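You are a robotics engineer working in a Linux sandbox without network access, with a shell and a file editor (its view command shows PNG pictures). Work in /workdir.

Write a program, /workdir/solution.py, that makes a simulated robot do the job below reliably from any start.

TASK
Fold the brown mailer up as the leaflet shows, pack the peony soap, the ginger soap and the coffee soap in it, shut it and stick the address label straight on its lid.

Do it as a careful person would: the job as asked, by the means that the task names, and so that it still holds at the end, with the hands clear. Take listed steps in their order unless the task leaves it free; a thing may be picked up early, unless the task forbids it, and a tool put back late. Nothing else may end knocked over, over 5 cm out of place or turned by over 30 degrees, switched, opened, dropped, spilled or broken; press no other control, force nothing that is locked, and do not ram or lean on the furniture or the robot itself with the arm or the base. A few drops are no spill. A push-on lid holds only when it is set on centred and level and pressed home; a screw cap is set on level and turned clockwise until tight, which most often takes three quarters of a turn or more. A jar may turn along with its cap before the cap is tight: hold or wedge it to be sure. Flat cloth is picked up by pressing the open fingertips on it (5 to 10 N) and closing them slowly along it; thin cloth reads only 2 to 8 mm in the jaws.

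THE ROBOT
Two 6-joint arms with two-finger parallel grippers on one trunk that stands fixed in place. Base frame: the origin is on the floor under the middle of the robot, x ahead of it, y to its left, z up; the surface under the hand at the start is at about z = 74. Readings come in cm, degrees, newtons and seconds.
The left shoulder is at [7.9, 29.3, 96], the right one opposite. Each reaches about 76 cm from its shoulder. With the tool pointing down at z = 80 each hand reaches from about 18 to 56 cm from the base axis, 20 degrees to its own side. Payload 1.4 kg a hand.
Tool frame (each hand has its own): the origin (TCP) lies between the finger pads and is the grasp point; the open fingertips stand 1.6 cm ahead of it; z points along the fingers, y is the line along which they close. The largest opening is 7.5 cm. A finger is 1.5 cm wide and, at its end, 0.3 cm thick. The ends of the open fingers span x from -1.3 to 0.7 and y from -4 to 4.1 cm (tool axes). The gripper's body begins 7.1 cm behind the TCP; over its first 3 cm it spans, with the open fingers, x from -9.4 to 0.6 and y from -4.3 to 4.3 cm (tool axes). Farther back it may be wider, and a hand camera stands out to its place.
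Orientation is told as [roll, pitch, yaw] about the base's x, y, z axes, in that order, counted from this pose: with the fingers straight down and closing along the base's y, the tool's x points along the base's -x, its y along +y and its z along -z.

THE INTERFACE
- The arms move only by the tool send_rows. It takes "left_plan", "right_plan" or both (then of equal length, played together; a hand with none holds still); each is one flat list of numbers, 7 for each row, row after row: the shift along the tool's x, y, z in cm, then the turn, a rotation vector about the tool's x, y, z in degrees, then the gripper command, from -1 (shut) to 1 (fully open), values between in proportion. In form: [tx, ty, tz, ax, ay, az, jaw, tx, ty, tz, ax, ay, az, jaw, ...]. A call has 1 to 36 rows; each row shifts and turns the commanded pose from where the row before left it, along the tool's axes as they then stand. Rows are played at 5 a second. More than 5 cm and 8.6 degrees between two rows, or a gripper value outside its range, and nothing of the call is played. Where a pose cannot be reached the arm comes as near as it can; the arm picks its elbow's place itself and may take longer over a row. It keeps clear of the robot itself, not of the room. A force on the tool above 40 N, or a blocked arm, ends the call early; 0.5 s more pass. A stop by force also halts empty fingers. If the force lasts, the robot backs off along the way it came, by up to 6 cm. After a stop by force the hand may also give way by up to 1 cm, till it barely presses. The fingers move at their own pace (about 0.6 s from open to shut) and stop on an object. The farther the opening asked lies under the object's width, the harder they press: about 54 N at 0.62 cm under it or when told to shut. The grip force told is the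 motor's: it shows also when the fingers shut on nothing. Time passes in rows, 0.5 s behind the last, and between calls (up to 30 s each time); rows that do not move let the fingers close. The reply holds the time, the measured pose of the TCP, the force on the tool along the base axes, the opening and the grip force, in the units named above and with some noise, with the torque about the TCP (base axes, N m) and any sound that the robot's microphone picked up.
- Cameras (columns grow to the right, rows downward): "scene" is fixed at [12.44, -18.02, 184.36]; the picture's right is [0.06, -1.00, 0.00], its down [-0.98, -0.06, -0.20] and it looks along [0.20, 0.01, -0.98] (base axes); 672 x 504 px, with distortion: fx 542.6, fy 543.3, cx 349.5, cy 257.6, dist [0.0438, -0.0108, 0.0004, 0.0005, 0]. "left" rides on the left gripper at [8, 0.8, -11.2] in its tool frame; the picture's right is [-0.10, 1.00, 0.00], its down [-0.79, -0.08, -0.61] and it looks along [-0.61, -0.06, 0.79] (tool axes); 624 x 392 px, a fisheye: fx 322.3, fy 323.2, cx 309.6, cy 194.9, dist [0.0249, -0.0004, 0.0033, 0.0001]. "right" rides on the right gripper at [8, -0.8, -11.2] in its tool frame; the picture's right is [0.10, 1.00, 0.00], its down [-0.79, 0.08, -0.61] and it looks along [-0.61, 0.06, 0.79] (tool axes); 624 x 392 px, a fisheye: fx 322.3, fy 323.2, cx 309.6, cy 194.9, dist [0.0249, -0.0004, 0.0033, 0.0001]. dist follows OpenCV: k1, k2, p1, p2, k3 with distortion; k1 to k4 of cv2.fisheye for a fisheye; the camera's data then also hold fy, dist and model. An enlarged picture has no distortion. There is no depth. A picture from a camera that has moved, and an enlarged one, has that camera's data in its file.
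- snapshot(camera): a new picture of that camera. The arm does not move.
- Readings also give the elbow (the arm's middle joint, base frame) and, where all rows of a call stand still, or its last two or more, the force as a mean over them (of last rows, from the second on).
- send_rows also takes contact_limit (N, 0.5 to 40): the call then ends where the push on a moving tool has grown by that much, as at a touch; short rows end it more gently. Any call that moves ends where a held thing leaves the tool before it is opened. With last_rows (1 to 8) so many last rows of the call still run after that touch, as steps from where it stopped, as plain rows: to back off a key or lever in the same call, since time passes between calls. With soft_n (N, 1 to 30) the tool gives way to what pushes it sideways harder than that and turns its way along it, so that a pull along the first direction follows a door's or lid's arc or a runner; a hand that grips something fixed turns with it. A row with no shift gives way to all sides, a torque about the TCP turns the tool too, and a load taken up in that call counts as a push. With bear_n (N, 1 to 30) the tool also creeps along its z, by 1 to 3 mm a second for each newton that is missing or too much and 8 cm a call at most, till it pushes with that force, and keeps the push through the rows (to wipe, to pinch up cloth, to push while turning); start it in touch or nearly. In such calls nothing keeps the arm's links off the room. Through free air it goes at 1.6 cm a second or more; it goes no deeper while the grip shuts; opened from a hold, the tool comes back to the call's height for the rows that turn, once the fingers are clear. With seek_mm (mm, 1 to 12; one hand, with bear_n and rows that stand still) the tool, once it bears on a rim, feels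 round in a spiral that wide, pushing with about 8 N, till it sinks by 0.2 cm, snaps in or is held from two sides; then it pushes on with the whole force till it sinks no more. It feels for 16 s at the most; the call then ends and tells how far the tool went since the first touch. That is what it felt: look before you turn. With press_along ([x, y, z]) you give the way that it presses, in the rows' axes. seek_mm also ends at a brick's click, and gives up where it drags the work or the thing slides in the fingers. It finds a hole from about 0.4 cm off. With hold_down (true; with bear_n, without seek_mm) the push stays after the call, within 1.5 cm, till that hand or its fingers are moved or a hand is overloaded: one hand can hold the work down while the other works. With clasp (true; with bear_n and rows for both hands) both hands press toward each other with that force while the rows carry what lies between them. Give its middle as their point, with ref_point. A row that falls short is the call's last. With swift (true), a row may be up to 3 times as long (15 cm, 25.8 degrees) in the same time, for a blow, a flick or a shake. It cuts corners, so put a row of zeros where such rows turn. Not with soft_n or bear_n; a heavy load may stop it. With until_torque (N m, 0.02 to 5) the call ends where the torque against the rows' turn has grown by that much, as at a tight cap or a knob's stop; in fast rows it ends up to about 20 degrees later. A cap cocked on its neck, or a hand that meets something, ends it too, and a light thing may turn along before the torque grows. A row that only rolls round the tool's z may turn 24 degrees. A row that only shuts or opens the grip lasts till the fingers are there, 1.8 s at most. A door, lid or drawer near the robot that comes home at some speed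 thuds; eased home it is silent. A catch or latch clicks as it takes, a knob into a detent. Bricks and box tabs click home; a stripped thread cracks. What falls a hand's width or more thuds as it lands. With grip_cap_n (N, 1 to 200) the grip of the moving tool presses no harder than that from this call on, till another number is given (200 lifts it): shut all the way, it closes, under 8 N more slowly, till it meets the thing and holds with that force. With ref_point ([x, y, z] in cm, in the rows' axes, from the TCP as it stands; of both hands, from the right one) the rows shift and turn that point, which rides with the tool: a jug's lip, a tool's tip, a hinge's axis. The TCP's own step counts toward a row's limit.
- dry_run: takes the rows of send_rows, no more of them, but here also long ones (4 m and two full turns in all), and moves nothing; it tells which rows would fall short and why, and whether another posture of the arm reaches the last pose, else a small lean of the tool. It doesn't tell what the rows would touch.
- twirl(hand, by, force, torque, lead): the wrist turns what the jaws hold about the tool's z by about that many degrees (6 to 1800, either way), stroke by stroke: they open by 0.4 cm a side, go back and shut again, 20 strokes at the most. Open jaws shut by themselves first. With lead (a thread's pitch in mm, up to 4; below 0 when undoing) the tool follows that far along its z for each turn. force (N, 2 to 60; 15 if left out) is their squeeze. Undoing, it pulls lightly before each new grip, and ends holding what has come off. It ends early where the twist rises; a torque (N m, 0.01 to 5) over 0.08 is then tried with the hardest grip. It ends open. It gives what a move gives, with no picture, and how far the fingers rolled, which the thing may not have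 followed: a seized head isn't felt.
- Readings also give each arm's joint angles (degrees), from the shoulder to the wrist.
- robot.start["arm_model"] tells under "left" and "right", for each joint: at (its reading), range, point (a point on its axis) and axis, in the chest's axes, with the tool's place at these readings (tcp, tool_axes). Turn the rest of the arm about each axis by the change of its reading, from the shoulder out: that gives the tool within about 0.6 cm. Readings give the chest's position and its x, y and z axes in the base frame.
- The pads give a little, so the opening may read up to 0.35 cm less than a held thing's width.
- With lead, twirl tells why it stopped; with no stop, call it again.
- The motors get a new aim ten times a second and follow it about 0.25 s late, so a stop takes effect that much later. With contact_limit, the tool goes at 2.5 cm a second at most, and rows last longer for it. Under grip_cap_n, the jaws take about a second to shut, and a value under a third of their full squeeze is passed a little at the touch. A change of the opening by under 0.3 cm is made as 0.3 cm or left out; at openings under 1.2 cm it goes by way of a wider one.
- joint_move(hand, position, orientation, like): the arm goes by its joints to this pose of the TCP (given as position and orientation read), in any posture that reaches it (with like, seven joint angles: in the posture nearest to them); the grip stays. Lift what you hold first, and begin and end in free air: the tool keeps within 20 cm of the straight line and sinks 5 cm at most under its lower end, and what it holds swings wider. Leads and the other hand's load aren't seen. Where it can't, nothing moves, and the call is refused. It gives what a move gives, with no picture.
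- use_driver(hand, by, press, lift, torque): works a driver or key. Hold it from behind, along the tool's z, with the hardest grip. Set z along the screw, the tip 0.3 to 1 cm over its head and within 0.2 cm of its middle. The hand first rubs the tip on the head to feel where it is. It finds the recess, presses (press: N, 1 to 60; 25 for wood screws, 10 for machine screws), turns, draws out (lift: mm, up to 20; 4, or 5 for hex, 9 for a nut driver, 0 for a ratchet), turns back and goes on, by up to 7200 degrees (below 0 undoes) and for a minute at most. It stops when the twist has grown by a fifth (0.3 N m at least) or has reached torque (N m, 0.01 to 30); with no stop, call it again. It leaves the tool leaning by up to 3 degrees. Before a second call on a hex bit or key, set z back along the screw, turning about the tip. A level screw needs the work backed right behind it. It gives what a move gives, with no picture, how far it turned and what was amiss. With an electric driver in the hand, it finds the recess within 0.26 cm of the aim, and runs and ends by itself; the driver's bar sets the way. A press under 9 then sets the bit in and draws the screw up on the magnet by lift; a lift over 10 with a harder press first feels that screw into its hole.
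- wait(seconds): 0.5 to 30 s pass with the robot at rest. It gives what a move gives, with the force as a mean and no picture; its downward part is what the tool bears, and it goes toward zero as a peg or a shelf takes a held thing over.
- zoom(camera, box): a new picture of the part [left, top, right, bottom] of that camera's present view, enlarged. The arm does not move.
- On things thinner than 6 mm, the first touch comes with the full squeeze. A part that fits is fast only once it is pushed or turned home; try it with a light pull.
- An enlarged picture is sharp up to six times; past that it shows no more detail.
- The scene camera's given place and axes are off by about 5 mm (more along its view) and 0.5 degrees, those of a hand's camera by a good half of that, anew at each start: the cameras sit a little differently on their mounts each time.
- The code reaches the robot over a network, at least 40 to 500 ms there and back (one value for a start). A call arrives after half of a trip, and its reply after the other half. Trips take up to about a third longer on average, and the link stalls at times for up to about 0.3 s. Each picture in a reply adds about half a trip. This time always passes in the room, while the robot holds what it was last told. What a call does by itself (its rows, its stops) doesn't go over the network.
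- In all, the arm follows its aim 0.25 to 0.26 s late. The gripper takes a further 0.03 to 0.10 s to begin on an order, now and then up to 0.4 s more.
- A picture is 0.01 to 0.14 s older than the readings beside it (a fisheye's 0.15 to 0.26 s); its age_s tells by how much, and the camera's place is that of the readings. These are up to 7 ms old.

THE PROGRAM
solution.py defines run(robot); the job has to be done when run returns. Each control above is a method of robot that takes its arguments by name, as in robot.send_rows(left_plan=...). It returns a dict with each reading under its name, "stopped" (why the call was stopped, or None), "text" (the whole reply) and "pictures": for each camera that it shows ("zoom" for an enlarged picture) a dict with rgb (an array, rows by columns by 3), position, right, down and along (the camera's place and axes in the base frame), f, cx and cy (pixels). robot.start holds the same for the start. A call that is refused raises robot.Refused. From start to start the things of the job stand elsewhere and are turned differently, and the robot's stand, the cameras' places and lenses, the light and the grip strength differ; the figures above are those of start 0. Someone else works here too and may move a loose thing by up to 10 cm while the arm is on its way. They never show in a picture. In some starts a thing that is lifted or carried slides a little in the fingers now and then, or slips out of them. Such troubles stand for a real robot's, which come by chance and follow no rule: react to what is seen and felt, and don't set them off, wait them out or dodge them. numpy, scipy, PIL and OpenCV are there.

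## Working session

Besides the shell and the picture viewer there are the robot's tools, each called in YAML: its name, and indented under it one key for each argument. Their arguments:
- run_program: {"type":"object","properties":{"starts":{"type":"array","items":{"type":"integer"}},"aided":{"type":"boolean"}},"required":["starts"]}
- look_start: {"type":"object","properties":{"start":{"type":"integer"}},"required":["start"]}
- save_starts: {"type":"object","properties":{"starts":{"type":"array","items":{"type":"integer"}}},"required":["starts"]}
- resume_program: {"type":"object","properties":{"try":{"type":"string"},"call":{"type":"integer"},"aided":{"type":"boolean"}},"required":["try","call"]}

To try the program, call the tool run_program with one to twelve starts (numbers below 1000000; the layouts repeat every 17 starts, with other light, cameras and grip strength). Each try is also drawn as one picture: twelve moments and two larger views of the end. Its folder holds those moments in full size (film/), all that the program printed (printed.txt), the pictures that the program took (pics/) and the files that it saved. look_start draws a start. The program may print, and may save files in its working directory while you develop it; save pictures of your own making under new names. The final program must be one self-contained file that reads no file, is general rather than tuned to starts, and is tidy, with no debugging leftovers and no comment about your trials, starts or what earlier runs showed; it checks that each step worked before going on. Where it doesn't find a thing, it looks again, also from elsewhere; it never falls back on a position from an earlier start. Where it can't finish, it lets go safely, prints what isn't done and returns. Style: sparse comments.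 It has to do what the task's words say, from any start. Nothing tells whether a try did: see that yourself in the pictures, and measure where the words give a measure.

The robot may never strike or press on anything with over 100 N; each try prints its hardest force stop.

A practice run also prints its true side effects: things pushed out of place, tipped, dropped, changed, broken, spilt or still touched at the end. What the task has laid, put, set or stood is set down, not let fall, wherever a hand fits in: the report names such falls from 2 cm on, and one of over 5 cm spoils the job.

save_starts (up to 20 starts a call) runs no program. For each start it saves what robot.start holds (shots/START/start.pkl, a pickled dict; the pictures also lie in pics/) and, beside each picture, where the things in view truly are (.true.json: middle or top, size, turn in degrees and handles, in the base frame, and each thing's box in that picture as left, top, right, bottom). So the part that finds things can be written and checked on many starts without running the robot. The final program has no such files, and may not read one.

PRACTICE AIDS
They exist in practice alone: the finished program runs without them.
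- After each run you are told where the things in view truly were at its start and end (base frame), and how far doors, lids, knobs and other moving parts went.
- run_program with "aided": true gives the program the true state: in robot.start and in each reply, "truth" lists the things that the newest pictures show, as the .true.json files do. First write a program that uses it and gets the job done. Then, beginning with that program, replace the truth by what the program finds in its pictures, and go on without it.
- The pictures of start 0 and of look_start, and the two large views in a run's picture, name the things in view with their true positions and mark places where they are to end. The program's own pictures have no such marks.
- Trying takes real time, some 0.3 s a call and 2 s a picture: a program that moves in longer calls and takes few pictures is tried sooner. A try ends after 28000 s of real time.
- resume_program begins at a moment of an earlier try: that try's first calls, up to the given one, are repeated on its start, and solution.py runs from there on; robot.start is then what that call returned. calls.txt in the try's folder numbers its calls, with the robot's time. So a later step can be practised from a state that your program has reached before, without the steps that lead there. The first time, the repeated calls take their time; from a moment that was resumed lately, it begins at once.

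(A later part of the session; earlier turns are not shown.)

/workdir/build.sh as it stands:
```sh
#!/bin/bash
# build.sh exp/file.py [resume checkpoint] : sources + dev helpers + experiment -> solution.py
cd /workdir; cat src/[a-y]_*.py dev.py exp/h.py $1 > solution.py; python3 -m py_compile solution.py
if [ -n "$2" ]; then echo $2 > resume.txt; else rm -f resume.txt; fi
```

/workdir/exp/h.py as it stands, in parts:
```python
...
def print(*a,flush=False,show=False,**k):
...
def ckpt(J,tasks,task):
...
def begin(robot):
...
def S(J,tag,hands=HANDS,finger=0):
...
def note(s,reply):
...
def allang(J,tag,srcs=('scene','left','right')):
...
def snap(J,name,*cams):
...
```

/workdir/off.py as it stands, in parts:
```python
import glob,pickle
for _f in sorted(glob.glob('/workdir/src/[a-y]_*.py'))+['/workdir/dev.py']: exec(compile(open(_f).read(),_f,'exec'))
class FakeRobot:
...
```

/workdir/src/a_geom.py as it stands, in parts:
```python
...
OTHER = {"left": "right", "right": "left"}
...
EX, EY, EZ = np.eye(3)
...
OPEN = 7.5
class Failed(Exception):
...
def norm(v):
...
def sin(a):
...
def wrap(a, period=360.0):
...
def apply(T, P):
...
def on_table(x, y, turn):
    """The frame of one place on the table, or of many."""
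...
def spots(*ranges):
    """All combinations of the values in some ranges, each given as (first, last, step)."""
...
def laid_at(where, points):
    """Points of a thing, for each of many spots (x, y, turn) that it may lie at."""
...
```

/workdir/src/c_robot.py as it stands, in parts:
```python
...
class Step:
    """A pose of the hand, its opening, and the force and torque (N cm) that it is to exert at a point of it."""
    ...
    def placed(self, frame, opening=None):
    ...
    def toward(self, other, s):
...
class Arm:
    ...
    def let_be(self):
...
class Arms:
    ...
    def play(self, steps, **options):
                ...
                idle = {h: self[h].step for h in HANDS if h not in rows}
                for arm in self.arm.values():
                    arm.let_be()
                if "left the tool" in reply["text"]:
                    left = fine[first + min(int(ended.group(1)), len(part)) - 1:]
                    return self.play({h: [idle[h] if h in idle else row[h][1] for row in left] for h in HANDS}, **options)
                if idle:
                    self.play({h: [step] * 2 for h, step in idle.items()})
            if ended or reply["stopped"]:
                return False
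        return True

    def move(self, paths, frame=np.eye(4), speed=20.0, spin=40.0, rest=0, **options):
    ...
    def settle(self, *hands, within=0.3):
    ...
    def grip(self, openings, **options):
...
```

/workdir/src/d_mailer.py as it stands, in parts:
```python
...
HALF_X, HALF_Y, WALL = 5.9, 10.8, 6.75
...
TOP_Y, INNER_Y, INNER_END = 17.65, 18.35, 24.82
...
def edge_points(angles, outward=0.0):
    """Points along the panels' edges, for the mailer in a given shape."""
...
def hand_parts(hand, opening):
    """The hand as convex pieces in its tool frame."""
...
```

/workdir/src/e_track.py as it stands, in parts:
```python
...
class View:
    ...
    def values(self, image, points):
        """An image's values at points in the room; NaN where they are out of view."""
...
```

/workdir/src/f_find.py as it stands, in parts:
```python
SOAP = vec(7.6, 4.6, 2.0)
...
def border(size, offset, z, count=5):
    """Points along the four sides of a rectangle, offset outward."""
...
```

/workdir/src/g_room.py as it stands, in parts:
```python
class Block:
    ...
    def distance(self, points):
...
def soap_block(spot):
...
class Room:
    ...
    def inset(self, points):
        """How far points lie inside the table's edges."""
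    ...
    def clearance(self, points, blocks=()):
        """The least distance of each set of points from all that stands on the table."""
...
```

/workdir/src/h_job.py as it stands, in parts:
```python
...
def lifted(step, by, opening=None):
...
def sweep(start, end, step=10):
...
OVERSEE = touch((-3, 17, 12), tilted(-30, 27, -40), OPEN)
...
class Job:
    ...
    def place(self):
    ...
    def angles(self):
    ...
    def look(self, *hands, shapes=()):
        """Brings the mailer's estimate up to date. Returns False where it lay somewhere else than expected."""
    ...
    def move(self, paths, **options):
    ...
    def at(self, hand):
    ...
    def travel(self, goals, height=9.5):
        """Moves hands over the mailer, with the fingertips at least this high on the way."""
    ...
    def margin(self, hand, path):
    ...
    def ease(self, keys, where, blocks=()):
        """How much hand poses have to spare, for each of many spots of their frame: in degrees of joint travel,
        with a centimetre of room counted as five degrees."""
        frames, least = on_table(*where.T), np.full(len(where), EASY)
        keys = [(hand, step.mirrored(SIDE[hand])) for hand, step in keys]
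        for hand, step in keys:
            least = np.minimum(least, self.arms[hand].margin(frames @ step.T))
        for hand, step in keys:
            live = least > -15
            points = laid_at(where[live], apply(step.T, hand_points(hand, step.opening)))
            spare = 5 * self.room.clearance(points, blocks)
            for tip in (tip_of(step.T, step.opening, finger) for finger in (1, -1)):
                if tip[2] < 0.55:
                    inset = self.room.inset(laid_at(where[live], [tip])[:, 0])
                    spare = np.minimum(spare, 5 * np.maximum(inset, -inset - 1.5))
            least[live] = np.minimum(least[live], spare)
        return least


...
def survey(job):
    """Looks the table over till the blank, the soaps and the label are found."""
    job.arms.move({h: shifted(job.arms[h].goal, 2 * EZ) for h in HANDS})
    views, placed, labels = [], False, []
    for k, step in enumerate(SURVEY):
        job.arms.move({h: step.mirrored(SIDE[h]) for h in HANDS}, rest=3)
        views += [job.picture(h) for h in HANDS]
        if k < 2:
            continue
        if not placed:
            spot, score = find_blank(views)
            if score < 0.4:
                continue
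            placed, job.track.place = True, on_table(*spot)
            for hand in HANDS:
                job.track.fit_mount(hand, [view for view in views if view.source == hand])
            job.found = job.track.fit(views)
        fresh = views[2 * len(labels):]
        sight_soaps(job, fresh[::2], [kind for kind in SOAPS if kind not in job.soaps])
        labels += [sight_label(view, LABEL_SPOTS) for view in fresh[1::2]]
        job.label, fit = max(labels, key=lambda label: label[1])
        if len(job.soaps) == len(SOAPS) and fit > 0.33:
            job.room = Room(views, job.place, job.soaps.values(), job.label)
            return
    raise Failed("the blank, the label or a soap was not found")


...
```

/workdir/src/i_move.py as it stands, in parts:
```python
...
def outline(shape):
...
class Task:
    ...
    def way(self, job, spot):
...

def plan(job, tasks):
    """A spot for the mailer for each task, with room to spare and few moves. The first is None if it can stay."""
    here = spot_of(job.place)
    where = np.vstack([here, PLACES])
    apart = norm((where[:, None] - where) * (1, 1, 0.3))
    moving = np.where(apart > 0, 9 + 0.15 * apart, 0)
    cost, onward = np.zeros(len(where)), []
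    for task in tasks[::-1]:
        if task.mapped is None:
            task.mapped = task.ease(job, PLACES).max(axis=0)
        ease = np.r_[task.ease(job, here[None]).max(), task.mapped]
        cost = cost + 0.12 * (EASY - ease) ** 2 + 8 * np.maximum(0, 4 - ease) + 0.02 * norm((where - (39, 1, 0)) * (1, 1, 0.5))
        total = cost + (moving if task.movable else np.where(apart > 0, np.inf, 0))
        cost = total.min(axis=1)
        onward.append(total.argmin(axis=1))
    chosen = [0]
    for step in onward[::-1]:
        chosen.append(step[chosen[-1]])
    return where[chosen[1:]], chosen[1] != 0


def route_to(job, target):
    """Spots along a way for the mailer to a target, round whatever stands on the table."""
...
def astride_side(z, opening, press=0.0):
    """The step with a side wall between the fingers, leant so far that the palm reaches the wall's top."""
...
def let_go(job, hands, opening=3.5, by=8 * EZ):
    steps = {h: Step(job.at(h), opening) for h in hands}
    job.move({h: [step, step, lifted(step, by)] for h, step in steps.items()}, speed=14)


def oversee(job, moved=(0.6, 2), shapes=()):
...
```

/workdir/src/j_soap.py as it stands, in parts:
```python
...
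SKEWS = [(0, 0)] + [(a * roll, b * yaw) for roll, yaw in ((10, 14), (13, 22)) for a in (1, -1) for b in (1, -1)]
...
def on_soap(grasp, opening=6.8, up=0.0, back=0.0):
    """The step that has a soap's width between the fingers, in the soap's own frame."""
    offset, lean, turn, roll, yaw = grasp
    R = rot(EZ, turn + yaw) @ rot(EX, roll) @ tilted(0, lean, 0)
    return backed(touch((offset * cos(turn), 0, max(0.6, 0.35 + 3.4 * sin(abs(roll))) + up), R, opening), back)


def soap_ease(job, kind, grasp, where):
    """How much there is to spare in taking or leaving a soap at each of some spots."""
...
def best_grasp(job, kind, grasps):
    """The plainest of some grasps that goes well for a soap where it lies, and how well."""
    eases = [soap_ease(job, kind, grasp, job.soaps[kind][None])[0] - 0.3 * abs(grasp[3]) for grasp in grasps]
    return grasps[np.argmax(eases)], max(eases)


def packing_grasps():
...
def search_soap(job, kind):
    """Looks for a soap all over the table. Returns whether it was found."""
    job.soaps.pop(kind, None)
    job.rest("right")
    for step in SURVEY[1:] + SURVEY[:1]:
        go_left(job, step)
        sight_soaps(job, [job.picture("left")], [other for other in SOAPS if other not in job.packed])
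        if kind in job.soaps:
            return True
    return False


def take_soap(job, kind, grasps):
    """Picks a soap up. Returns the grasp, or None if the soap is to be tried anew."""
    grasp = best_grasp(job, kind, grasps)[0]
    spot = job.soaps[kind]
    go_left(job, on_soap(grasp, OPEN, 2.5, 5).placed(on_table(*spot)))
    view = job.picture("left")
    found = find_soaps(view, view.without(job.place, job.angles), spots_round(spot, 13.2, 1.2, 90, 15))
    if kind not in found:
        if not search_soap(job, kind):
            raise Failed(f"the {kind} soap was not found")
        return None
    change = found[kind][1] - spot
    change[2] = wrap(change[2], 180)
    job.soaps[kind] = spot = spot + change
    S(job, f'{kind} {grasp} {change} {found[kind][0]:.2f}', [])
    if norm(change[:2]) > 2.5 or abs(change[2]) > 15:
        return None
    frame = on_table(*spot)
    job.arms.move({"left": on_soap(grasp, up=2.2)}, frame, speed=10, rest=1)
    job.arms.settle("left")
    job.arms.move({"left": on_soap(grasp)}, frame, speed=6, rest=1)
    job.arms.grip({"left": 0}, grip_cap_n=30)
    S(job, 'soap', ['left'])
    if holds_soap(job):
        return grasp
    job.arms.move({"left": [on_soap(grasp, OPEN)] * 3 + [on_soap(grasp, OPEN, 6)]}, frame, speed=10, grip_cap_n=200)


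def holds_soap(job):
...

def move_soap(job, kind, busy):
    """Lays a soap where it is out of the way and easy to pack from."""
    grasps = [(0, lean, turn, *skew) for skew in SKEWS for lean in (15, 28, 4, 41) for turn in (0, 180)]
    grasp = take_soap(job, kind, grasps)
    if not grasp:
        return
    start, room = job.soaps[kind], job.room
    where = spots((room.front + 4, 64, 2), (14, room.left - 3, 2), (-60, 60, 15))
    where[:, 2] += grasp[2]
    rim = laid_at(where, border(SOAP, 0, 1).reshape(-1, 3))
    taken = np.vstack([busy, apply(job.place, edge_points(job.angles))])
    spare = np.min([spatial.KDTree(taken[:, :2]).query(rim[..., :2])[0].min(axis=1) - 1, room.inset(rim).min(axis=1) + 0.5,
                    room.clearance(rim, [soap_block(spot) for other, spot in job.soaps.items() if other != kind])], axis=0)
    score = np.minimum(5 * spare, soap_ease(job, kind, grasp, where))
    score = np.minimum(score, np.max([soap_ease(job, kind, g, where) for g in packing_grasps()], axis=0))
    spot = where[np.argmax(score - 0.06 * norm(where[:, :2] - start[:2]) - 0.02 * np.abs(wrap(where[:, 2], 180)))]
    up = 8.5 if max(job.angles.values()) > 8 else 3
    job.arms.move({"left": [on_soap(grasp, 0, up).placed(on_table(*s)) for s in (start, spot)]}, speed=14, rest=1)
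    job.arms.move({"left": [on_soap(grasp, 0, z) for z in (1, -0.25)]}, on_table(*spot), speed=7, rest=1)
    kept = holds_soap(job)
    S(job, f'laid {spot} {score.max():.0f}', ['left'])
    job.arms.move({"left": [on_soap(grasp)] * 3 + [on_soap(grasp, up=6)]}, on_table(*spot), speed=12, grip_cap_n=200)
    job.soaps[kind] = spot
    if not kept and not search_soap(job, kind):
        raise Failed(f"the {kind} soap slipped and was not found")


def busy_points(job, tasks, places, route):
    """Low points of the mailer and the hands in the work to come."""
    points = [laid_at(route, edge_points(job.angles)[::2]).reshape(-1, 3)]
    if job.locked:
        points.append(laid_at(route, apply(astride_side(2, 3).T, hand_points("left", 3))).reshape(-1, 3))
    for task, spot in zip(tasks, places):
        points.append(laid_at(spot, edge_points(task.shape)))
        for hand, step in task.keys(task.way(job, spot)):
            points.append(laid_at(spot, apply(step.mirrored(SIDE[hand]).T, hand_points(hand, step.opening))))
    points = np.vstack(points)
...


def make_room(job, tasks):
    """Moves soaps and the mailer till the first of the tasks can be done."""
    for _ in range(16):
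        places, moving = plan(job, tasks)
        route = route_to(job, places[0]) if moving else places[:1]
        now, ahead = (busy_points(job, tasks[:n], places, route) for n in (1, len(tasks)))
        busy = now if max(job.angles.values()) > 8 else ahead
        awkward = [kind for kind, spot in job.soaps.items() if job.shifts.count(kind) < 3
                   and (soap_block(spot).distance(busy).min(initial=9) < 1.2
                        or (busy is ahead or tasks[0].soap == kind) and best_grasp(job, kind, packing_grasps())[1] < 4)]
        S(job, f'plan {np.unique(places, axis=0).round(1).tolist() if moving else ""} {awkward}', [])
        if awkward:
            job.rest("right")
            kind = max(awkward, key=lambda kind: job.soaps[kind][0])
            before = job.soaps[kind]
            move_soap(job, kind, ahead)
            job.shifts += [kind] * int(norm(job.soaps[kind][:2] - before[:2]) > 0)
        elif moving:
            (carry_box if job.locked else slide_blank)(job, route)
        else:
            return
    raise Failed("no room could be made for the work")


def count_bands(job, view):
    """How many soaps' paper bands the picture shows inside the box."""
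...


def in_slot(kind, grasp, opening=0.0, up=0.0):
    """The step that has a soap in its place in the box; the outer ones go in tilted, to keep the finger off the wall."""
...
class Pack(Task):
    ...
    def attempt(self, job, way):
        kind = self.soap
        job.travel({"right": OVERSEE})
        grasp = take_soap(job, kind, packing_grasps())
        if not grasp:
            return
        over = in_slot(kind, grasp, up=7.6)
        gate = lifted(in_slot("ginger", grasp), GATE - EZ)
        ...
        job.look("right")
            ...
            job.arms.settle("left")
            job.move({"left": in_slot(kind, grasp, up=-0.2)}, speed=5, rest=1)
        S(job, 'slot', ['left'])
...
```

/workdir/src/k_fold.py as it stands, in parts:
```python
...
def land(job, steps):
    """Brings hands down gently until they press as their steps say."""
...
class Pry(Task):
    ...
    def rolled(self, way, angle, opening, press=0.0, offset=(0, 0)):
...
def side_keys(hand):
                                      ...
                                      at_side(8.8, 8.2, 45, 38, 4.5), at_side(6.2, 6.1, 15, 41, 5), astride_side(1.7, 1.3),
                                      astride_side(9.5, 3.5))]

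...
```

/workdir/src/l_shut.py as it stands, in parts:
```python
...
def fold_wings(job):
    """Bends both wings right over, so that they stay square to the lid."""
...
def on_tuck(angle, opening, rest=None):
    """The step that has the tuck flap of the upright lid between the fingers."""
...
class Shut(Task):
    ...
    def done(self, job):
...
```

View /tmp/a.png

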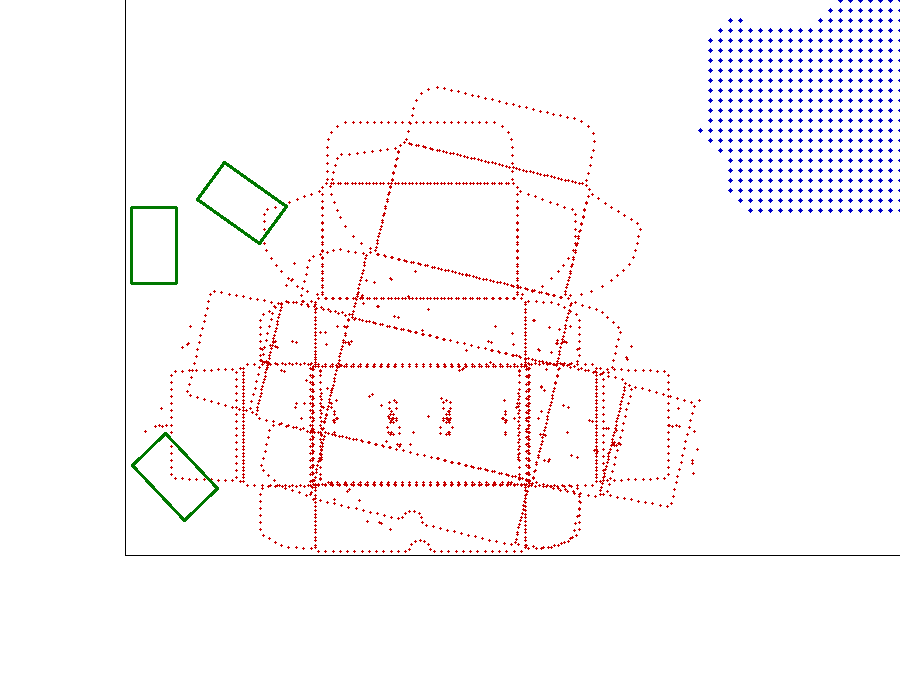

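```bash
cd /workdir && cat > ed.py <<'E'
def rep(f,a,b,n=1):
    p='/workdir/src/'+f+'.py';s=open(p).read()
    assert s.count(a)==n,(f,a[:60],s.count(a))
    open(p,'w').write(s.replace(a,b))
def between(f,a,b,new):
    p='/workdir/src/'+f+'.py';s=open(p).read()
    i=s.index(a);j=s.index(b,i) if b else len(s)
    open(p,'w').write(s[:i]+new+s[j:])
E
python3 - <<'E'
from ed import *
rep('c_robot','''            if ended or reply["stopped"]:
                return False
        return True
''','''            for hand in re.findall(r"(left|right) hand out of reach", reply["text"]):
                self.anchor(hand)
            if ended or reply["stopped"]:
                return False
        return True

    def anchor(self, hand):
        """Makes the commanded pose known again after the arm has fallen short of it."""
        self[hand].let_be()
        position, orientation, joints = (self.reply[f"{hand}_{name}"] for name in ("position", "orientation", "joint angles"))
        try:
            self.note(self.robot.joint_move(hand=hand, position=position, orientation=orientation, like=joints))
        except self.robot.Refused:
            pass
''')
rep('i_move','''    steps = {h: Step(job.at(h), opening) for h in hands}
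    job.move({h: [step, step, lifted(step, by)] for h, step in steps.items()}, speed=14)
''','''    steps = {h: Step(job.at(h), opening) for h in hands}
    job.move({h: [job.step(h).toward(Step(step.T, job.step(h).opening), x) for x in (0.4, 0.8, 1, 1)]
              + [step, step, lifted(step, by)] for h, step in steps.items()}, speed=14)
''')
rep('h_job','''            spare = 5 * self.room.clearance(points, blocks)
''','''            palm = laid_at(where[live], apply(step.T, hand_parts(hand, 0)[4]))
            spare = 5 * np.minimum(self.room.clearance(points, blocks), palm[..., 0].min(axis=1) - 18.4)
''')
rep('k_fold','''                                      astride_side(9.5, 3.5))]''','''                                      astride_side(9.5, 3.5), lifted(astride_side(7, 1.3), -6 * EX))]''')
rep('i_move','''    moving = np.where(apart > 0, 9 + 0.15 * apart, 0)
    cost, onward = np.zeros(len(where)), []
    for task in tasks[::-1]:
''','''    cost, onward, covered = np.zeros(len(where)), [], {}
    for task in tasks[::-1]:
        if len(task.shape) not in covered:
            covered[len(task.shape)] = 7 * soaps_covered(job, task.shape, where)
        moving = np.where(apart > 0, 9 + 0.15 * apart if task.movable else np.inf, 0)
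        moving = moving + covered[len(task.shape)] * ((apart > 0) | (task is tasks[0]))
''')
rep('i_move','''        total = cost + (moving if task.movable else np.where(apart > 0, np.inf, 0))
''','''        total = cost + moving
''')
rep('i_move','''def plan(job, tasks):''','''def soaps_covered(job, shape, where):
    """How many soaps would be in the way, for each spot of the mailer."""
    points = laid_at(where, np.vstack([outline(shape), (0, HALF_Y + 1 if shape else INNER_END + 2, 0)]))
    return np.sum([soap_block(spot).distance(points).min(axis=1) < 1.8 for spot in job.soaps.values()], axis=0)


def plan(job, tasks):''')
rep('j_soap','max(0.6, 0.35 + 3.4 * sin(abs(roll)))','max(0.75, 0.4 + 3.4 * sin(abs(roll)))')
rep('j_soap','job.arms.move({"left": on_soap(grasp)}, frame, speed=6, rest=1)','job.arms.move({"left": [on_soap(grasp, up=z) for z in (1.4, 0.8, 0.4, 0.15, 0)]}, frame, rest=1)')
between('j_soap','def move_soap','def busy_points','''def storage(job, kind, grasp, busy):
    """The best spot to lay a soap at, away from busy points and easy to pack from, and how good it is."""
    room = job.room
    where = spots((room.front + 4, 66, 2), (14, room.left - 3, 2), (-60, 60, 15)) + (0, 0, grasp[2])
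    rim = laid_at(where, np.vstack([*border(SOAP, 0, 1), EZ]))
    taken = np.vstack([busy, apply(job.place, edge_points(job.angles))])
    spare = np.min([spatial.KDTree(taken[:, :2]).query(rim[..., :2])[0].min(axis=1) - 1, room.inset(rim).min(axis=1) + 0.5,
                    room.clearance(rim, [soap_block(spot) for other, spot in job.soaps.items() if other != kind])], axis=0)
    where, spare = where[spare >= min(0.3, spare.max())], spare[spare >= min(0.3, spare.max())]
    score = np.minimum(5 * spare, soap_ease(job, kind, grasp, where))
    score = np.minimum(score, np.max([soap_ease(job, kind, g, where) for g in packing_grasps()], axis=0))
    best = np.argmax(score - 0.06 * norm(where[:, :2] - job.soaps[kind][:2]) - 0.02 * np.abs(wrap(where[:, 2], 180)))
    return where[best], score[best]


def move_soap(job, kind, *choices):
    """Lays a soap where it is clear of the first set of busy points that leaves it a place. Returns whether there is one."""
    grasps = [(0, lean, turn, *skew) for skew in SKEWS for lean in (15, 28, 4, 41, -8) for turn in (0, 180)]
    grasp = best_grasp(job, kind, grasps)[0]
    for busy in choices:
        spot, score = storage(job, kind, grasp, busy)
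        if score > 2.5:
            break
    else:
        return False
    job.rest("right")
    if not take_soap(job, kind, grasp):
        return True
    up = 8.5 if max(job.angles.values()) > 8 else 3
    job.arms.move({"left": [on_soap(grasp, 0, up).placed(on_table(*s)) for s in (job.soaps[kind], spot)]}, speed=14, rest=1)
    job.arms.move({"left": [on_soap(grasp, 0, z) for z in (1.2, 0.6, 0.2, -0.1, -0.3)]}, on_table(*spot), speed=9, rest=1)
    kept = holds_soap(job)
    S(job, f'laid {spot} {score:.0f}', ['left'])
    job.arms.move({"left": [on_soap(grasp)] * 3 + [on_soap(grasp, up=6)]}, on_table(*spot), speed=12, grip_cap_n=200)
    job.soaps[kind] = spot
    job.shifts.append(kind)
    if not kept and not search_soap(job, kind):
        raise Failed(f"the {kind} soap slipped and was not found")
    return True


''')
rep('j_soap','''def take_soap(job, kind, grasps):
    """Picks a soap up. Returns the grasp, or None if the soap is to be tried anew."""
    grasp = best_grasp(job, kind, grasps)[0]
''','''def take_soap(job, kind, grasp):
    """Picks a soap up. Returns False if it is to be tried anew."""
''')
rep('j_soap','''was not found")
        return None''','''was not found")
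        return False''')
rep('j_soap','''> 15:
        return None''','''> 15:
        return False''')
rep('j_soap','''        return grasp
    job.arms.move({"left": [on_soap(grasp, OPEN)] * 3 + [on_soap(grasp, OPEN, 6)]}, frame, speed=10, grip_cap_n=200)
''','''        return True
    job.arms.move({"left": [on_soap(grasp, OPEN)] * 3 + [on_soap(grasp, OPEN, 6)]}, frame, speed=10, grip_cap_n=200)
    return False
''')
between('j_soap','def make_room','def count_bands','''def make_room(job, tasks):
    """Moves soaps and the mailer till the first of the tasks can be done."""
    for _ in range(20):
        places, moving = plan(job, tasks)
        route = route_to(job, places[0]) if moving else places[:1]
        now, ahead = (busy_points(job, tasks[:n], places, route) for n in (1, len(tasks)))
        flat = max(job.angles.values()) < 8
        S(job, f'plan {np.unique(places, axis=0).round(1).tolist() if moving else ""}', [])
        for kind in sorted(job.soaps, key=lambda kind: -job.soaps[kind][0]):
            near, later = (soap_block(job.soaps[kind]).distance(busy).min(initial=9) for busy in (now, ahead))
            awkward = (flat or tasks[0].soap == kind) and best_grasp(job, kind, packing_grasps())[1] < 4
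            if near < 1.0 and job.shifts.count(kind) < 4 and move_soap(job, kind, ahead, now):
                break
            if (awkward or flat and later < 0.5) and job.shifts.count(kind) < 2 and move_soap(job, kind, ahead):
                break
        else:
            if not moving:
                return
            (carry_box if job.locked else slide_blank)(job, route)
    raise Failed("no room could be made for the work")


''')
rep('j_soap','''        job.travel({"right": OVERSEE})
        grasp = take_soap(job, kind, packing_grasps())
        if not grasp:
            return
''','''        job.travel({"right": lifted(OVERSEE, 5 * EY)})
        grasp = best_grasp(job, kind, packing_grasps())[0]
        if not take_soap(job, kind, grasp):
            return
''')
rep('j_soap','''job.move({"left": in_slot(kind, grasp, up=-0.2)}, speed=5, rest=1)''','''job.move({"left": [in_slot(kind, grasp, up=z) for z in (1.6, 0.8, 0.3, 0, -0.3)]}, rest=1)''')
E
cat > exp/e41.py <<'E'
import traceback
def run(robot):
    job,tasks,name=begin(robot)
    if 'start4' in name:
        task=[t for t in tasks if not t.done(job)][0];way=task.ways[5];self=task
        hand, rest, down = way[0], job.angles[self.name], self.down(way)
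        def clamped(angle):
            step = self.rolled(way, angle, self.length - 0.3, 0.9 * self.clamp)
            step.opening -= 0.3 + min(angle / 10, 1)
            return step
        job.rest(OTHER[hand])
        job.travel({hand: lifted(down, (2.5 + self.length * sin(rest)) * EZ)})
        job.look(hand)
        land(job, {hand: Step(down.T, down.opening, (0, 0, -12))});S(job,'landed',[hand],1);S(job,'landed',[hand],-1);snap(job,'a','left')
        job.move({hand: Step(down.T, self.length - 0.4, (0, 0, -12))}, rest=5, grip_cap_n=20)
        S(job, 'clamp', [hand],1);S(job,'',[hand],-1);snap(job,'b','left')
        for k,part in enumerate(((0,0),(1,2,4),(7,10),(15,20))):
            job.move({hand: [clamped(a) for a in part]}, grip_cap_n=self.clamp,rest=1)
            S(job, f'{part}', [hand],1);S(job,'',[hand],-1);snap(job,f'c{k}','left')
    else:
        oversee(job);fold_wings(job);ckpt(job,tasks,'wings');hand='left';allang(job,'w')
        turns = [a for a in sweep(0, 80, 2) if job.margin(hand, on_tuck(a, 0)) > 15];print(turns[-1])
        start = on_tuck(0, 5)
        job.travel({hand: lifted(start, 12 * EY + EZ)}, height=18)
        job.move({hand: start}, speed=12, rest=1)
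        job.arms.settle(hand)
        job.arms.grip({hand: 0});S(job,'grip');snap(job,'g')
        for k,part in enumerate(np.array_split(sweep(0, turns[-1], 6),4)):
            job.move({hand: [on_tuck(a, 0, 0) for a in part]}, rest=1);S(job,f'{part[-1]:.0f}');snap(job,f't{k}')
E
./build.sh exp/e41.py
```

```text
(no output)
```

resume_program:
  try: "074_start4"
  call: 109
  aided: true

```text
start 4: the program ran to its end; ended at 234 s after 15 calls; force stops 0; side effects: parcel right back ear is still touched; picture: runs/076_start4/film.png
truly, at the start (base frame, cm): brown mailer middle [42.6, 8.1, 74.1], turned -72.0 degrees; peony soap middle [34.9, 39.2, 75.0], turned -101.0 degrees; brown mailer inside top [43.0, 8.3, 74.3], turned -72.0 degrees; ginger soap middle [45.6, 38.6, 75.0], turned 83.0 degrees; coffee soap middle [60.7, 37.3, 75.0], turned -105.0 degrees; address label middle [54.9, -25.2, 81.6], turned -90.0 degrees; brown mailer left inner wall middle [35.8, 28.7, 74.1], turned to 0.0 degrees (shut 90.0, open 0.0); brown mailer left wall top middle [36.9, 25.2, 74.1], turned to 0.0 degrees (shut 90.0, open 0.0); brown mailer front wall middle [33.8, 5.2, 74.1], turned to 0.0 degrees (shut 90.0, open 0.0); brown mailer left outer wall middle [38.1, 21.6, 74.1], turned to -0.0 degrees (shut 90.0, open 0.0); brown mailer left front ear middle [29.8, 17.7, 74.1], turned to -0.0 degrees (shut 90.0, open 0.0); brown mailer right front ear middle [38.1, -7.2, 74.1], turned to -0.0 degrees (shut 90.0, open 0.0); brown mailer left back ear middle [47.2, 23.5, 74.1], turned to 0.0 degrees (shut 90.0, open 0.0); brown mailer right outer wall middle [47.1, -5.4, 74.1], turned to -0.0 degrees (shut 90.0, open 0.0); brown mailer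 right wall top middle [48.3, -8.9, 74.1], turned to 0.0 degrees (shut 90.0, open 0.0); brown mailer left lid wing middle [56.3, 25.6, 74.1], turned to 0.0 degrees (shut 90.0, open 0.0)
truly, at the end (base frame, cm): brown mailer middle [39.5, 8.8, 74.2], turned -93.0 degrees; peony soap middle [35.4, 42.5, 75.0], turned -180.0 degrees; brown mailer inside top [39.9, 8.7, 74.3], turned -93.0 degrees; ginger soap middle [47.2, 40.4, 75.0], turned -1.0 degrees; coffee soap middle [60.7, 37.3, 75.0], turned -105.0 degrees; address label middle [54.9, -25.2, 81.6], turned -90.0 degrees; brown mailer right back ear middle [47.9, -4.9, 74.1], turned to -0.0 degrees (shut 90.0, open 0.0); brown mailer right outer wall middle [38.6, -5.5, 74.2], turned to 0.1 degrees (shut 90.0, open 0.0); brown mailer right wall top middle [38.4, -9.2, 74.2], turned to 0.2 degrees (shut 90.0, open 0.0); brown mailer right lid wing middle [57.2, -4.6, 74.2], turned to 0.2 degrees (shut 90.0, open 0.0); brown mailer right inner wall middle [38.2, -12.9, 74.2], turned to -0.0 degrees (shut 90.0, open 0.0); brown mailer back wall middle [48.8, 8.2, 74.1], turned to 0.0 degrees (shut 90.0, open 0.0); brown mailer right front ear middle [29.8, -3.8, 75.5], turned to 0.0 degrees (shut 90.0, open 0.0); brown mailer lid middle [57.9, 7.7, 74.1], turned to -0.0 degrees (shut 90.0, open 0.0); brown mailer front wall middle [30.5, 9.3, 75.6], turned to 24.5 degrees (shut 90.0, open 0.0); foot bung middle [39.0, -40.5, 75.7], turned -90.0 degrees
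truly, parts that move: brown mailer left inner wall turns from 90 (shut) to 0 (open) degrees: 0 at the start, 0 to 59.9 on the way, 25.9 at the end; brown mailer left wall top turns from 90 (shut) to 0 (open) degrees: 0 at the start, -0.5 to 1.2 on the way, -0.5 at the end; brown mailer front wall turns from 90 (shut) to 0 (open) degrees: 0 at the start, 0 to 57.4 on the way, 24.5 at the end; brown mailer left outer wall turns from 90 (shut) to 0 (open) degrees: -0 at the start, -0.1 to 0.1 on the way, 0 at the end; brown mailer left front ear turns from 90 (shut) to 0 (open) degrees: -0 at the start, -0 to 0.1 on the way, 0 at the end; brown mailer right front ear turns from 90 (shut) to 0 (open) degrees: -0 at the start, -0 to -0 on the way, 0 at the end; brown mailer left back ear turns from 90 (shut) to 0 (open) degrees: 0 at the start, 0 to 55.5 on the way, 23.4 at the end; brown mailer right outer wall turns from 90 (shut) to 0 (open) degrees: -0 at the start, -0 to 0.1 on the way, 0.1 at the end
resumed from /workdir/runs/074_start4/ck_109.npy 0.2236316415695871
```

resume_program:
  try: "074_start1"
  call: 281
  aided: true

```text
start 1: the program ran to its end; ended at 627 s after 53 calls; force stops 2, the hardest at 40 N; side effects: parcel lid is still touched; parcel flap is still touched; parcel right dust is still touched; coffee soap was let fall 2 cm into its place; picture: runs/077_start1/film.png
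truly, at the start (base frame, cm): brown mailer middle [46.1, -0.1, 74.1], turned -91.0 degrees; peony soap middle [30.3, 29.5, 75.0], turned -85.0 degrees; brown mailer inside top [46.5, -0.2, 74.3], turned -91.0 degrees; ginger soap middle [38.9, 29.1, 75.0], turned -59.0 degrees; coffee soap middle [65.8, 25.4, 75.0], turned 155.0 degrees; address label middle [48.2, -31.2, 81.6], turned -115.0 degrees; brown mailer left front ear middle [37.0, 13.1, 74.1], turned to -0.0 degrees (shut 90.0, open 0.0); brown mailer left inner wall middle [46.3, 21.5, 74.1], turned to 0.0 degrees (shut 90.0, open 0.0); brown mailer left wall top middle [46.2, 17.8, 74.1], turned to 0.0 degrees (shut 90.0, open 0.0); brown mailer front wall middle [36.8, -0.1, 74.1], turned to 0.0 degrees (shut 90.0, open 0.0); brown mailer right front ear middle [36.8, -13.2, 74.1], turned to -0.0 degrees (shut 90.0, open 0.0); brown mailer left outer wall middle [46.2, 14.1, 74.1], turned to -0.0 degrees (shut 90.0, open 0.0); brown mailer right outer wall middle [45.9, -14.4, 74.1], turned to -0.0 degrees (shut 90.0, open 0.0); brown mailer right wall top middle [45.9, -18.1, 74.1], turned to 0.0 degrees (shut 90.0, open 0.0); brown mailer left back ear middle [55.4, 12.9, 74.1], turned to 0.0 degrees (shut 90.0, open 0.0); brown mailer right inner wall middle [45.9, -21.8, 74.1], turned to 0.0 degrees (shut 90.0, open 0.0)
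truly, at the end (base frame, cm): brown mailer middle [40.3, 0.0, 74.9], turned -88.0 degrees; peony soap middle [41.3, 6.0, 75.7], turned -178.0 degrees; brown mailer inside top [40.7, 0.0, 75.0], turned -88.0 degrees; ginger soap middle [41.4, 0.4, 76.0], turned 2.0 degrees; coffee soap middle [41.3, -5.4, 76.3], turned -179.0 degrees; address label middle [48.2, -31.2, 81.6], turned -115.0 degrees; brown mailer tuck flap middle [41.7, 0.9, 94.7], turned to 28.1 degrees (shut 90.0, open 0.0); brown mailer right lid wing middle [44.9, -6.5, 87.2], turned to 168.6 degrees (shut 90.0, open 0.0); brown mailer lid middle [45.2, 0.7, 86.9], turned to 18.4 degrees (shut 90.0, open 0.0); brown mailer right wall top middle [40.9, -10.2, 82.2], turned to 85.7 degrees (shut 90.0, open 0.0); brown mailer left lid wing middle [42.5, 9.7, 85.9], turned to 103.4 degrees (shut 90.0, open 0.0); brown mailer right back ear middle [44.1, -10.2, 78.5], turned to 89.5 degrees (shut 90.0, open 0.0); brown mailer right inner wall middle [40.8, -9.9, 78.9], turned to 93.6 degrees (shut 90.0, open 0.0); brown mailer right outer wall middle [40.8, -10.7, 78.8], turned to 89.6 degrees (shut 90.0, open 0.0); brown mailer right front ear middle [37.5, -10.4, 78.8], turned to 89.5 degrees (shut 90.0, open 0.0); brown mailer back wall middle [46.4, 0.3, 78.0], turned to 89.2 degrees (shut 90.0, open 0.0)
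truly, parts that move: brown mailer left front ear turns from 90 (shut) to 0 (open) degrees: -0 at the start, -78.3 to 172 on the way, 89.5 at the end; brown mailer left inner wall turns from 90 (shut) to 0 (open) degrees: 0 at the start, 0 to 122.8 on the way, 91.5 at the end; brown mailer left wall top turns from 90 (shut) to 0 (open) degrees: 0 at the start, -0.6 to 88.1 on the way, 87.8 at the end; brown mailer front wall turns from 90 (shut) to 0 (open) degrees: 0 at the start, 0 to 161.5 on the way, 89.5 at the end; brown mailer right front ear turns from 90 (shut) to 0 (open) degrees: -0 at the start, -78.3 to 172 on the way, 89.5 at the end; brown mailer left outer wall turns from 90 (shut) to 0 (open) degrees: -0 at the start, -0.1 to 90.5 on the way, 89.6 at the end; brown mailer right outer wall turns from 90 (shut) to 0 (open) degrees: -0 at the start, -0.1 to 90.4 on the way, 89.6 at the end; brown mailer right wall top turns from 90 (shut) to 0 (open) degrees: 0 at the start, -0.7 to 86.2 on the way, 85.7 at the end
resumed from /workdir/runs/074_start1/ck_281.npy 0.0
```

```bash
cd /workdir && cat runs/076_start4/log.txt | tail -60 && echo ------- && cat runs/077_start1/log.txt | tail -80 && ls runs/076_start4 runs/077_start1 && wc -l src/*.py
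```

```text
resumed from /workdir/runs/074_start4/ck_109.npy 0.2236316415695871
  look111 [114 123] [39.   8.6 -2.6] [ 0.6  0.3 -0.4] F27/24
seek 0.36 0.36 M[0.5 0.3] -0 F24 
landed l[ 8.1 -10.3 0.1] e[-0.5 -0.1 -0.2][-0. 1. -1.] x[ -1. 2. -10.] w6.7 M[0.5 0.3] -0  
landed l[ 8.1 -17.2 -0.2] e[-0.5 -0.1 -0.2][-0. 1. -1.] x[ 1. -2. -14.] w6.7 M[0.5 0.3] -0  
clamp l[ 8.1 -11. 0. ] e[-0.5 -0.1 -0.2][ 0. 1. -1.] x[ -0. 2. -12.] w5.1 g6 M[0.6 0. ] -0  
 l[ 8.1 -16.4 -0.2] e[-0.5 -0.1 -0.2][ 0. 1. -1.] x[ 1. -1. -15.] w5.1 g6 M[0.6 0. ] -0  
(0, 0) l[ 8.3 -11.2 0.2] e[-0.3 -0.6 -0.1][-1. 0. -1.] x[ 0. 1. -11.] w4.9 g7 M[0.6 0. ] -0  
 l[ 8.2 -16.4 0.2] e[-0.4 -0.6 0.1][-1. 0. -1.] x[ 0. -1. -11.] w4.9 g7 M[0.6 0. ] -0  
(1, 2, 4) l[ 8.2 -11.5 0.3] e[-0.4 -0.7 -0. ][-1. -0. -1.] x[ 0. 1. -11.] w4.6 g6 M[0.5 0. ] -0 rbe5 
 l[ 8.1 -16.3 0.5] e[-0.5 -0.7 0.1][-1. -0. -1.] x[ -0. -1. -10.] w4.6 g6 M[0.5 0. ] -0  
(7, 10) l[ 8. -11.8 0.2] e[-0.6 -0.8 -0.1][-1. 0. -1.] x[ 0. 1. -11.] w4.0 M[0.4 0.2] -0  
 l[ 7.9 -16. 0.9] e[-0.7 -0.8 -0. ][-1. 0. -1.] x[-1. 0. -8.] w4.0 M[0.4 0.2] -0  
(15, 20) l[ 7.9 -11.7 0.2] e[-0.7 -0.7 -0.2][-1. 1. -1.] x[-1. 2. -8.] w4.0 M[0.4 0.2] -0  
 l[ 7.9 -15.7 1.6] e[-0.7 -0.7 -0.1][-1. 1. -1.] x[-2. 2. -5.] w4.0 M[0.4 0.2] -0  
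-------
resumed from /workdir/runs/074_start1/ck_281.npy 0.0
  look284 [444 653] [ 37.5   0.5 -10. ] [ 0.1  0.2 -1. ] rt90/86 ri90/93
seek 1.62 1.62 M[0.1 0.2] -1 lfe90 li91 lo90 lt88 rfe90 ri93 ro90 rt86 
turned l[ 3.6 10.8 12.9] e[-0.3 0.1 -0.3][-0. 1. 2.] x[-2. 0. 2.] w0.2 g54 r[ 5.9 7.9 13.9] e[ 0.1 -0.2 -0.2][-0. 0. 0.] x[ 0. 1. -7.] w0.2 g54 M[-0.1 0.3] -1 lbe90 lw65 rbe90 
start l[ 3.4 12.2 14.2] e[0. 0. 0.2][ 0. -0. 0.] x[ 0. -0. 0.] w3.9 r[ 5.6 7.9 13.9] e[ 0. -0.2 -0.1][-0. 0. 0.] x[-0. 1. -7.] w0.2 g54 M[-0.1 0.3] -1  
swept l[ 2.6 9.9 14.5] e[ 0. -0. 0.5][-1. 0. 0.] x[ 0. -3. -1.] w4.7 r[ 5.6 7.9 14. ] e[ 0. -0.2 -0.1][-0. 0. -0.] x[-0. -1. -7.] w0.2 g54 M[-0.1 0.3] -1 lw94 
swept l[ 2.7 7.2 14.8] e[-0.4 -0.5 0.7][-1. 1. -0.] x[ 1. -3. -1.] w3.6 r[ 5.6 7.9 14. ] e[-0. -0.2 -0.1][-0. 0. -0.] x[-0. -2. -7.] w0.2 g54 M[-0.1 0.3] -1 lw136 
swept l[ 4.9 6.8 14.6] e[-0.5 0.5 0.6][-0. 1. 0.] x[ 2. -3. -3.] w0.6 g45 r[ 5.5 8. 13.8] e[-0. -0.1 -0.2][-0. -0. -0.] x[-0. 1. -8.] w0.2 g54 M[-0.1 0.3] -0 lw172 
turned l[ 5.4 6.5 14.4] e[-0.4 0.1 0.4][-0. 1. -0.] x[ 2. -1. -9.] w0.6 g45 r[ 4. 11.1 13.1] e[ 0.1 0.4 -0.1][-0. 0. 3.] x[ 4. -4. -6.] w0.2 g54 M[-0. -0.4] -0 rw68 
start l[ 5.1 6.5 14.4] e[-0.3 0.1 0.4][-0. 1. -0.] x[ 2. -1. -9.] w0.6 g44 r[ 3.3 12.2 13.7] e[-0.1 0. -0.3][0. 1. 0.] x[ 0. -1. 1.] w3.9 M[ 0.1 -0.5] 1  
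swept l[ 5.1 6.3 14.5] e[-0.3 -0.1 0.5][-0. 1. -0.] x[ 1. -3. -9.] w0.6 g44 r[ 2.2 9.6 14.5] e[-0.4 -0.4 0.5][-1. 0. -1.] x[ 1. -1. -0.] w4.7 M[ 0.1 -0.5] 1 rw109 
swept l[ 5.1 6.2 14.5] e[-0.3 -0.1 0.5][-0. 1. -0.] x[ 1. -4. -9.] w0.6 g45 r[ 2.7 7.1 14.5] e[-0.5 -0.6 0.5][-2. 0. -2.] x[ 1. -3. -1.] w3.6 M[ 0.1 -0.5] 1 rw141 
swept l[ 5. 6.4 14.4] e[-0.4 0.1 0.4][-0. 1. -0.] x[ 1. -1. -9.] w0.6 g45 r[ 5.1 6.5 14.4] e[-0.2 0.2 0.4][-0. 1. -0.] x[ 1. -1. -2.] w0.8 g38 M[-0. -0.4] -0 rw172 
== call 307 t612 wings
    w B89.8 lt87.8 lw103.5 L0.3 rfe89.5 ri93.6 ro89.6 rt85.8 rw172.0 T-0.1
76.0
grip l[ 6. 0.6 20.1] e[ 0.1 0.1 -0.1][0. 0. 0.] x[ 0. -1. -2.] w0.2 g54 r[ 5.6 6.4 14.3] e[-0.2 0. 0.2][-1. 0. -0.] x[ 0. -0. -10.] w0.7 g37 M[ 0.2 -0.1] -1 B90 lw104 
18 l[ 5.3 1.2 19.9] e[-0.1 0.7 -0.3][0. 2. 2.] x[ 6. -4. -8.] w0.2 g54 r[ 5.8 6. 14.2] e[-0. -0.4 0.2][-1. -4. -3.] x[-1. 4. -7.] w0.8 g38 M[0.5 0.1] 1 L4 T11 
41 l[ 4.5 2. 19.8] e[-0.3 1.5 0.1][-2. 6. 7.] x[ 15. -11. -13.] w0.6 g54 r[ 6.8 5. 14.3] e[ 1. -1.3 0.3][ -1. -15. -7.] x[-6. 14. 0.] w0.9 g48 M[2.1 0.1] 9 tilt2 z74.5 L13 T16 
58 l[ 4.8 1.9 19.7] e[0.4 1.4 0.4][-6. 7. 7.] x[ 20. -13. -10.] w1.6 g54 r[ 7.4 4.8 14.3] e[ 1.6 -1.5 0.3][ -1. -18. -8.] x[-8. 15. 0.] w1.1 g53 M[2.4 0. ] 10 tilt3 z74.8 L18 T18 
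76 l[ 5.1 1.7 19.8] e[0.9 1.2 1. ][-7. 4. 5.] x[-7. 1. 0.] w2.5 g54 r[ 8.1 4.8 14.2] e[ 2.3 -1.6 0.1][ -1. -22. -9.] x[-10. 17. 1.] w1.6 g54 M[2.8 0. ] 12 tilt4 z74.9 rw169 T28 
runs/076_start4:
a_left.png
b_left.png
c0_left.png
c1_left.png
c2_left.png
c3_left.png
calls.txt
film
film.png
log.txt
look_111.pkl
pics
printed.txt
solution.py

runs/077_start1:
calls.txt
ck_307.npy
ck_307.pkl
film
film.png
g_left.png
g_right.png
g_scene.png
log.txt
look_284.pkl
pics
printed.txt
solution.py
t0_left.png
t0_right.png
t0_scene.png
t1_left.png
t1_right.png
t1_scene.png
t2_left.png
t2_right.png
t2_scene.png
t3_left.png
t3_right.png
t3_scene.png
   137 src/a_geom.py
    55 src/b_camera.py
   330 src/c_robot.py
   144 src/d_mailer.py
   288 src/e_track.py
   137 src/f_find.py
    59 src/g_room.py
   204 src/h_job.py
   164 src/i_move.py
   223 src/j_soap.py
   371 src/k_fold.py
   172 src/l_shut.py
    77 src/m_label.py
    20 src/y_main.py
  2381 total
```

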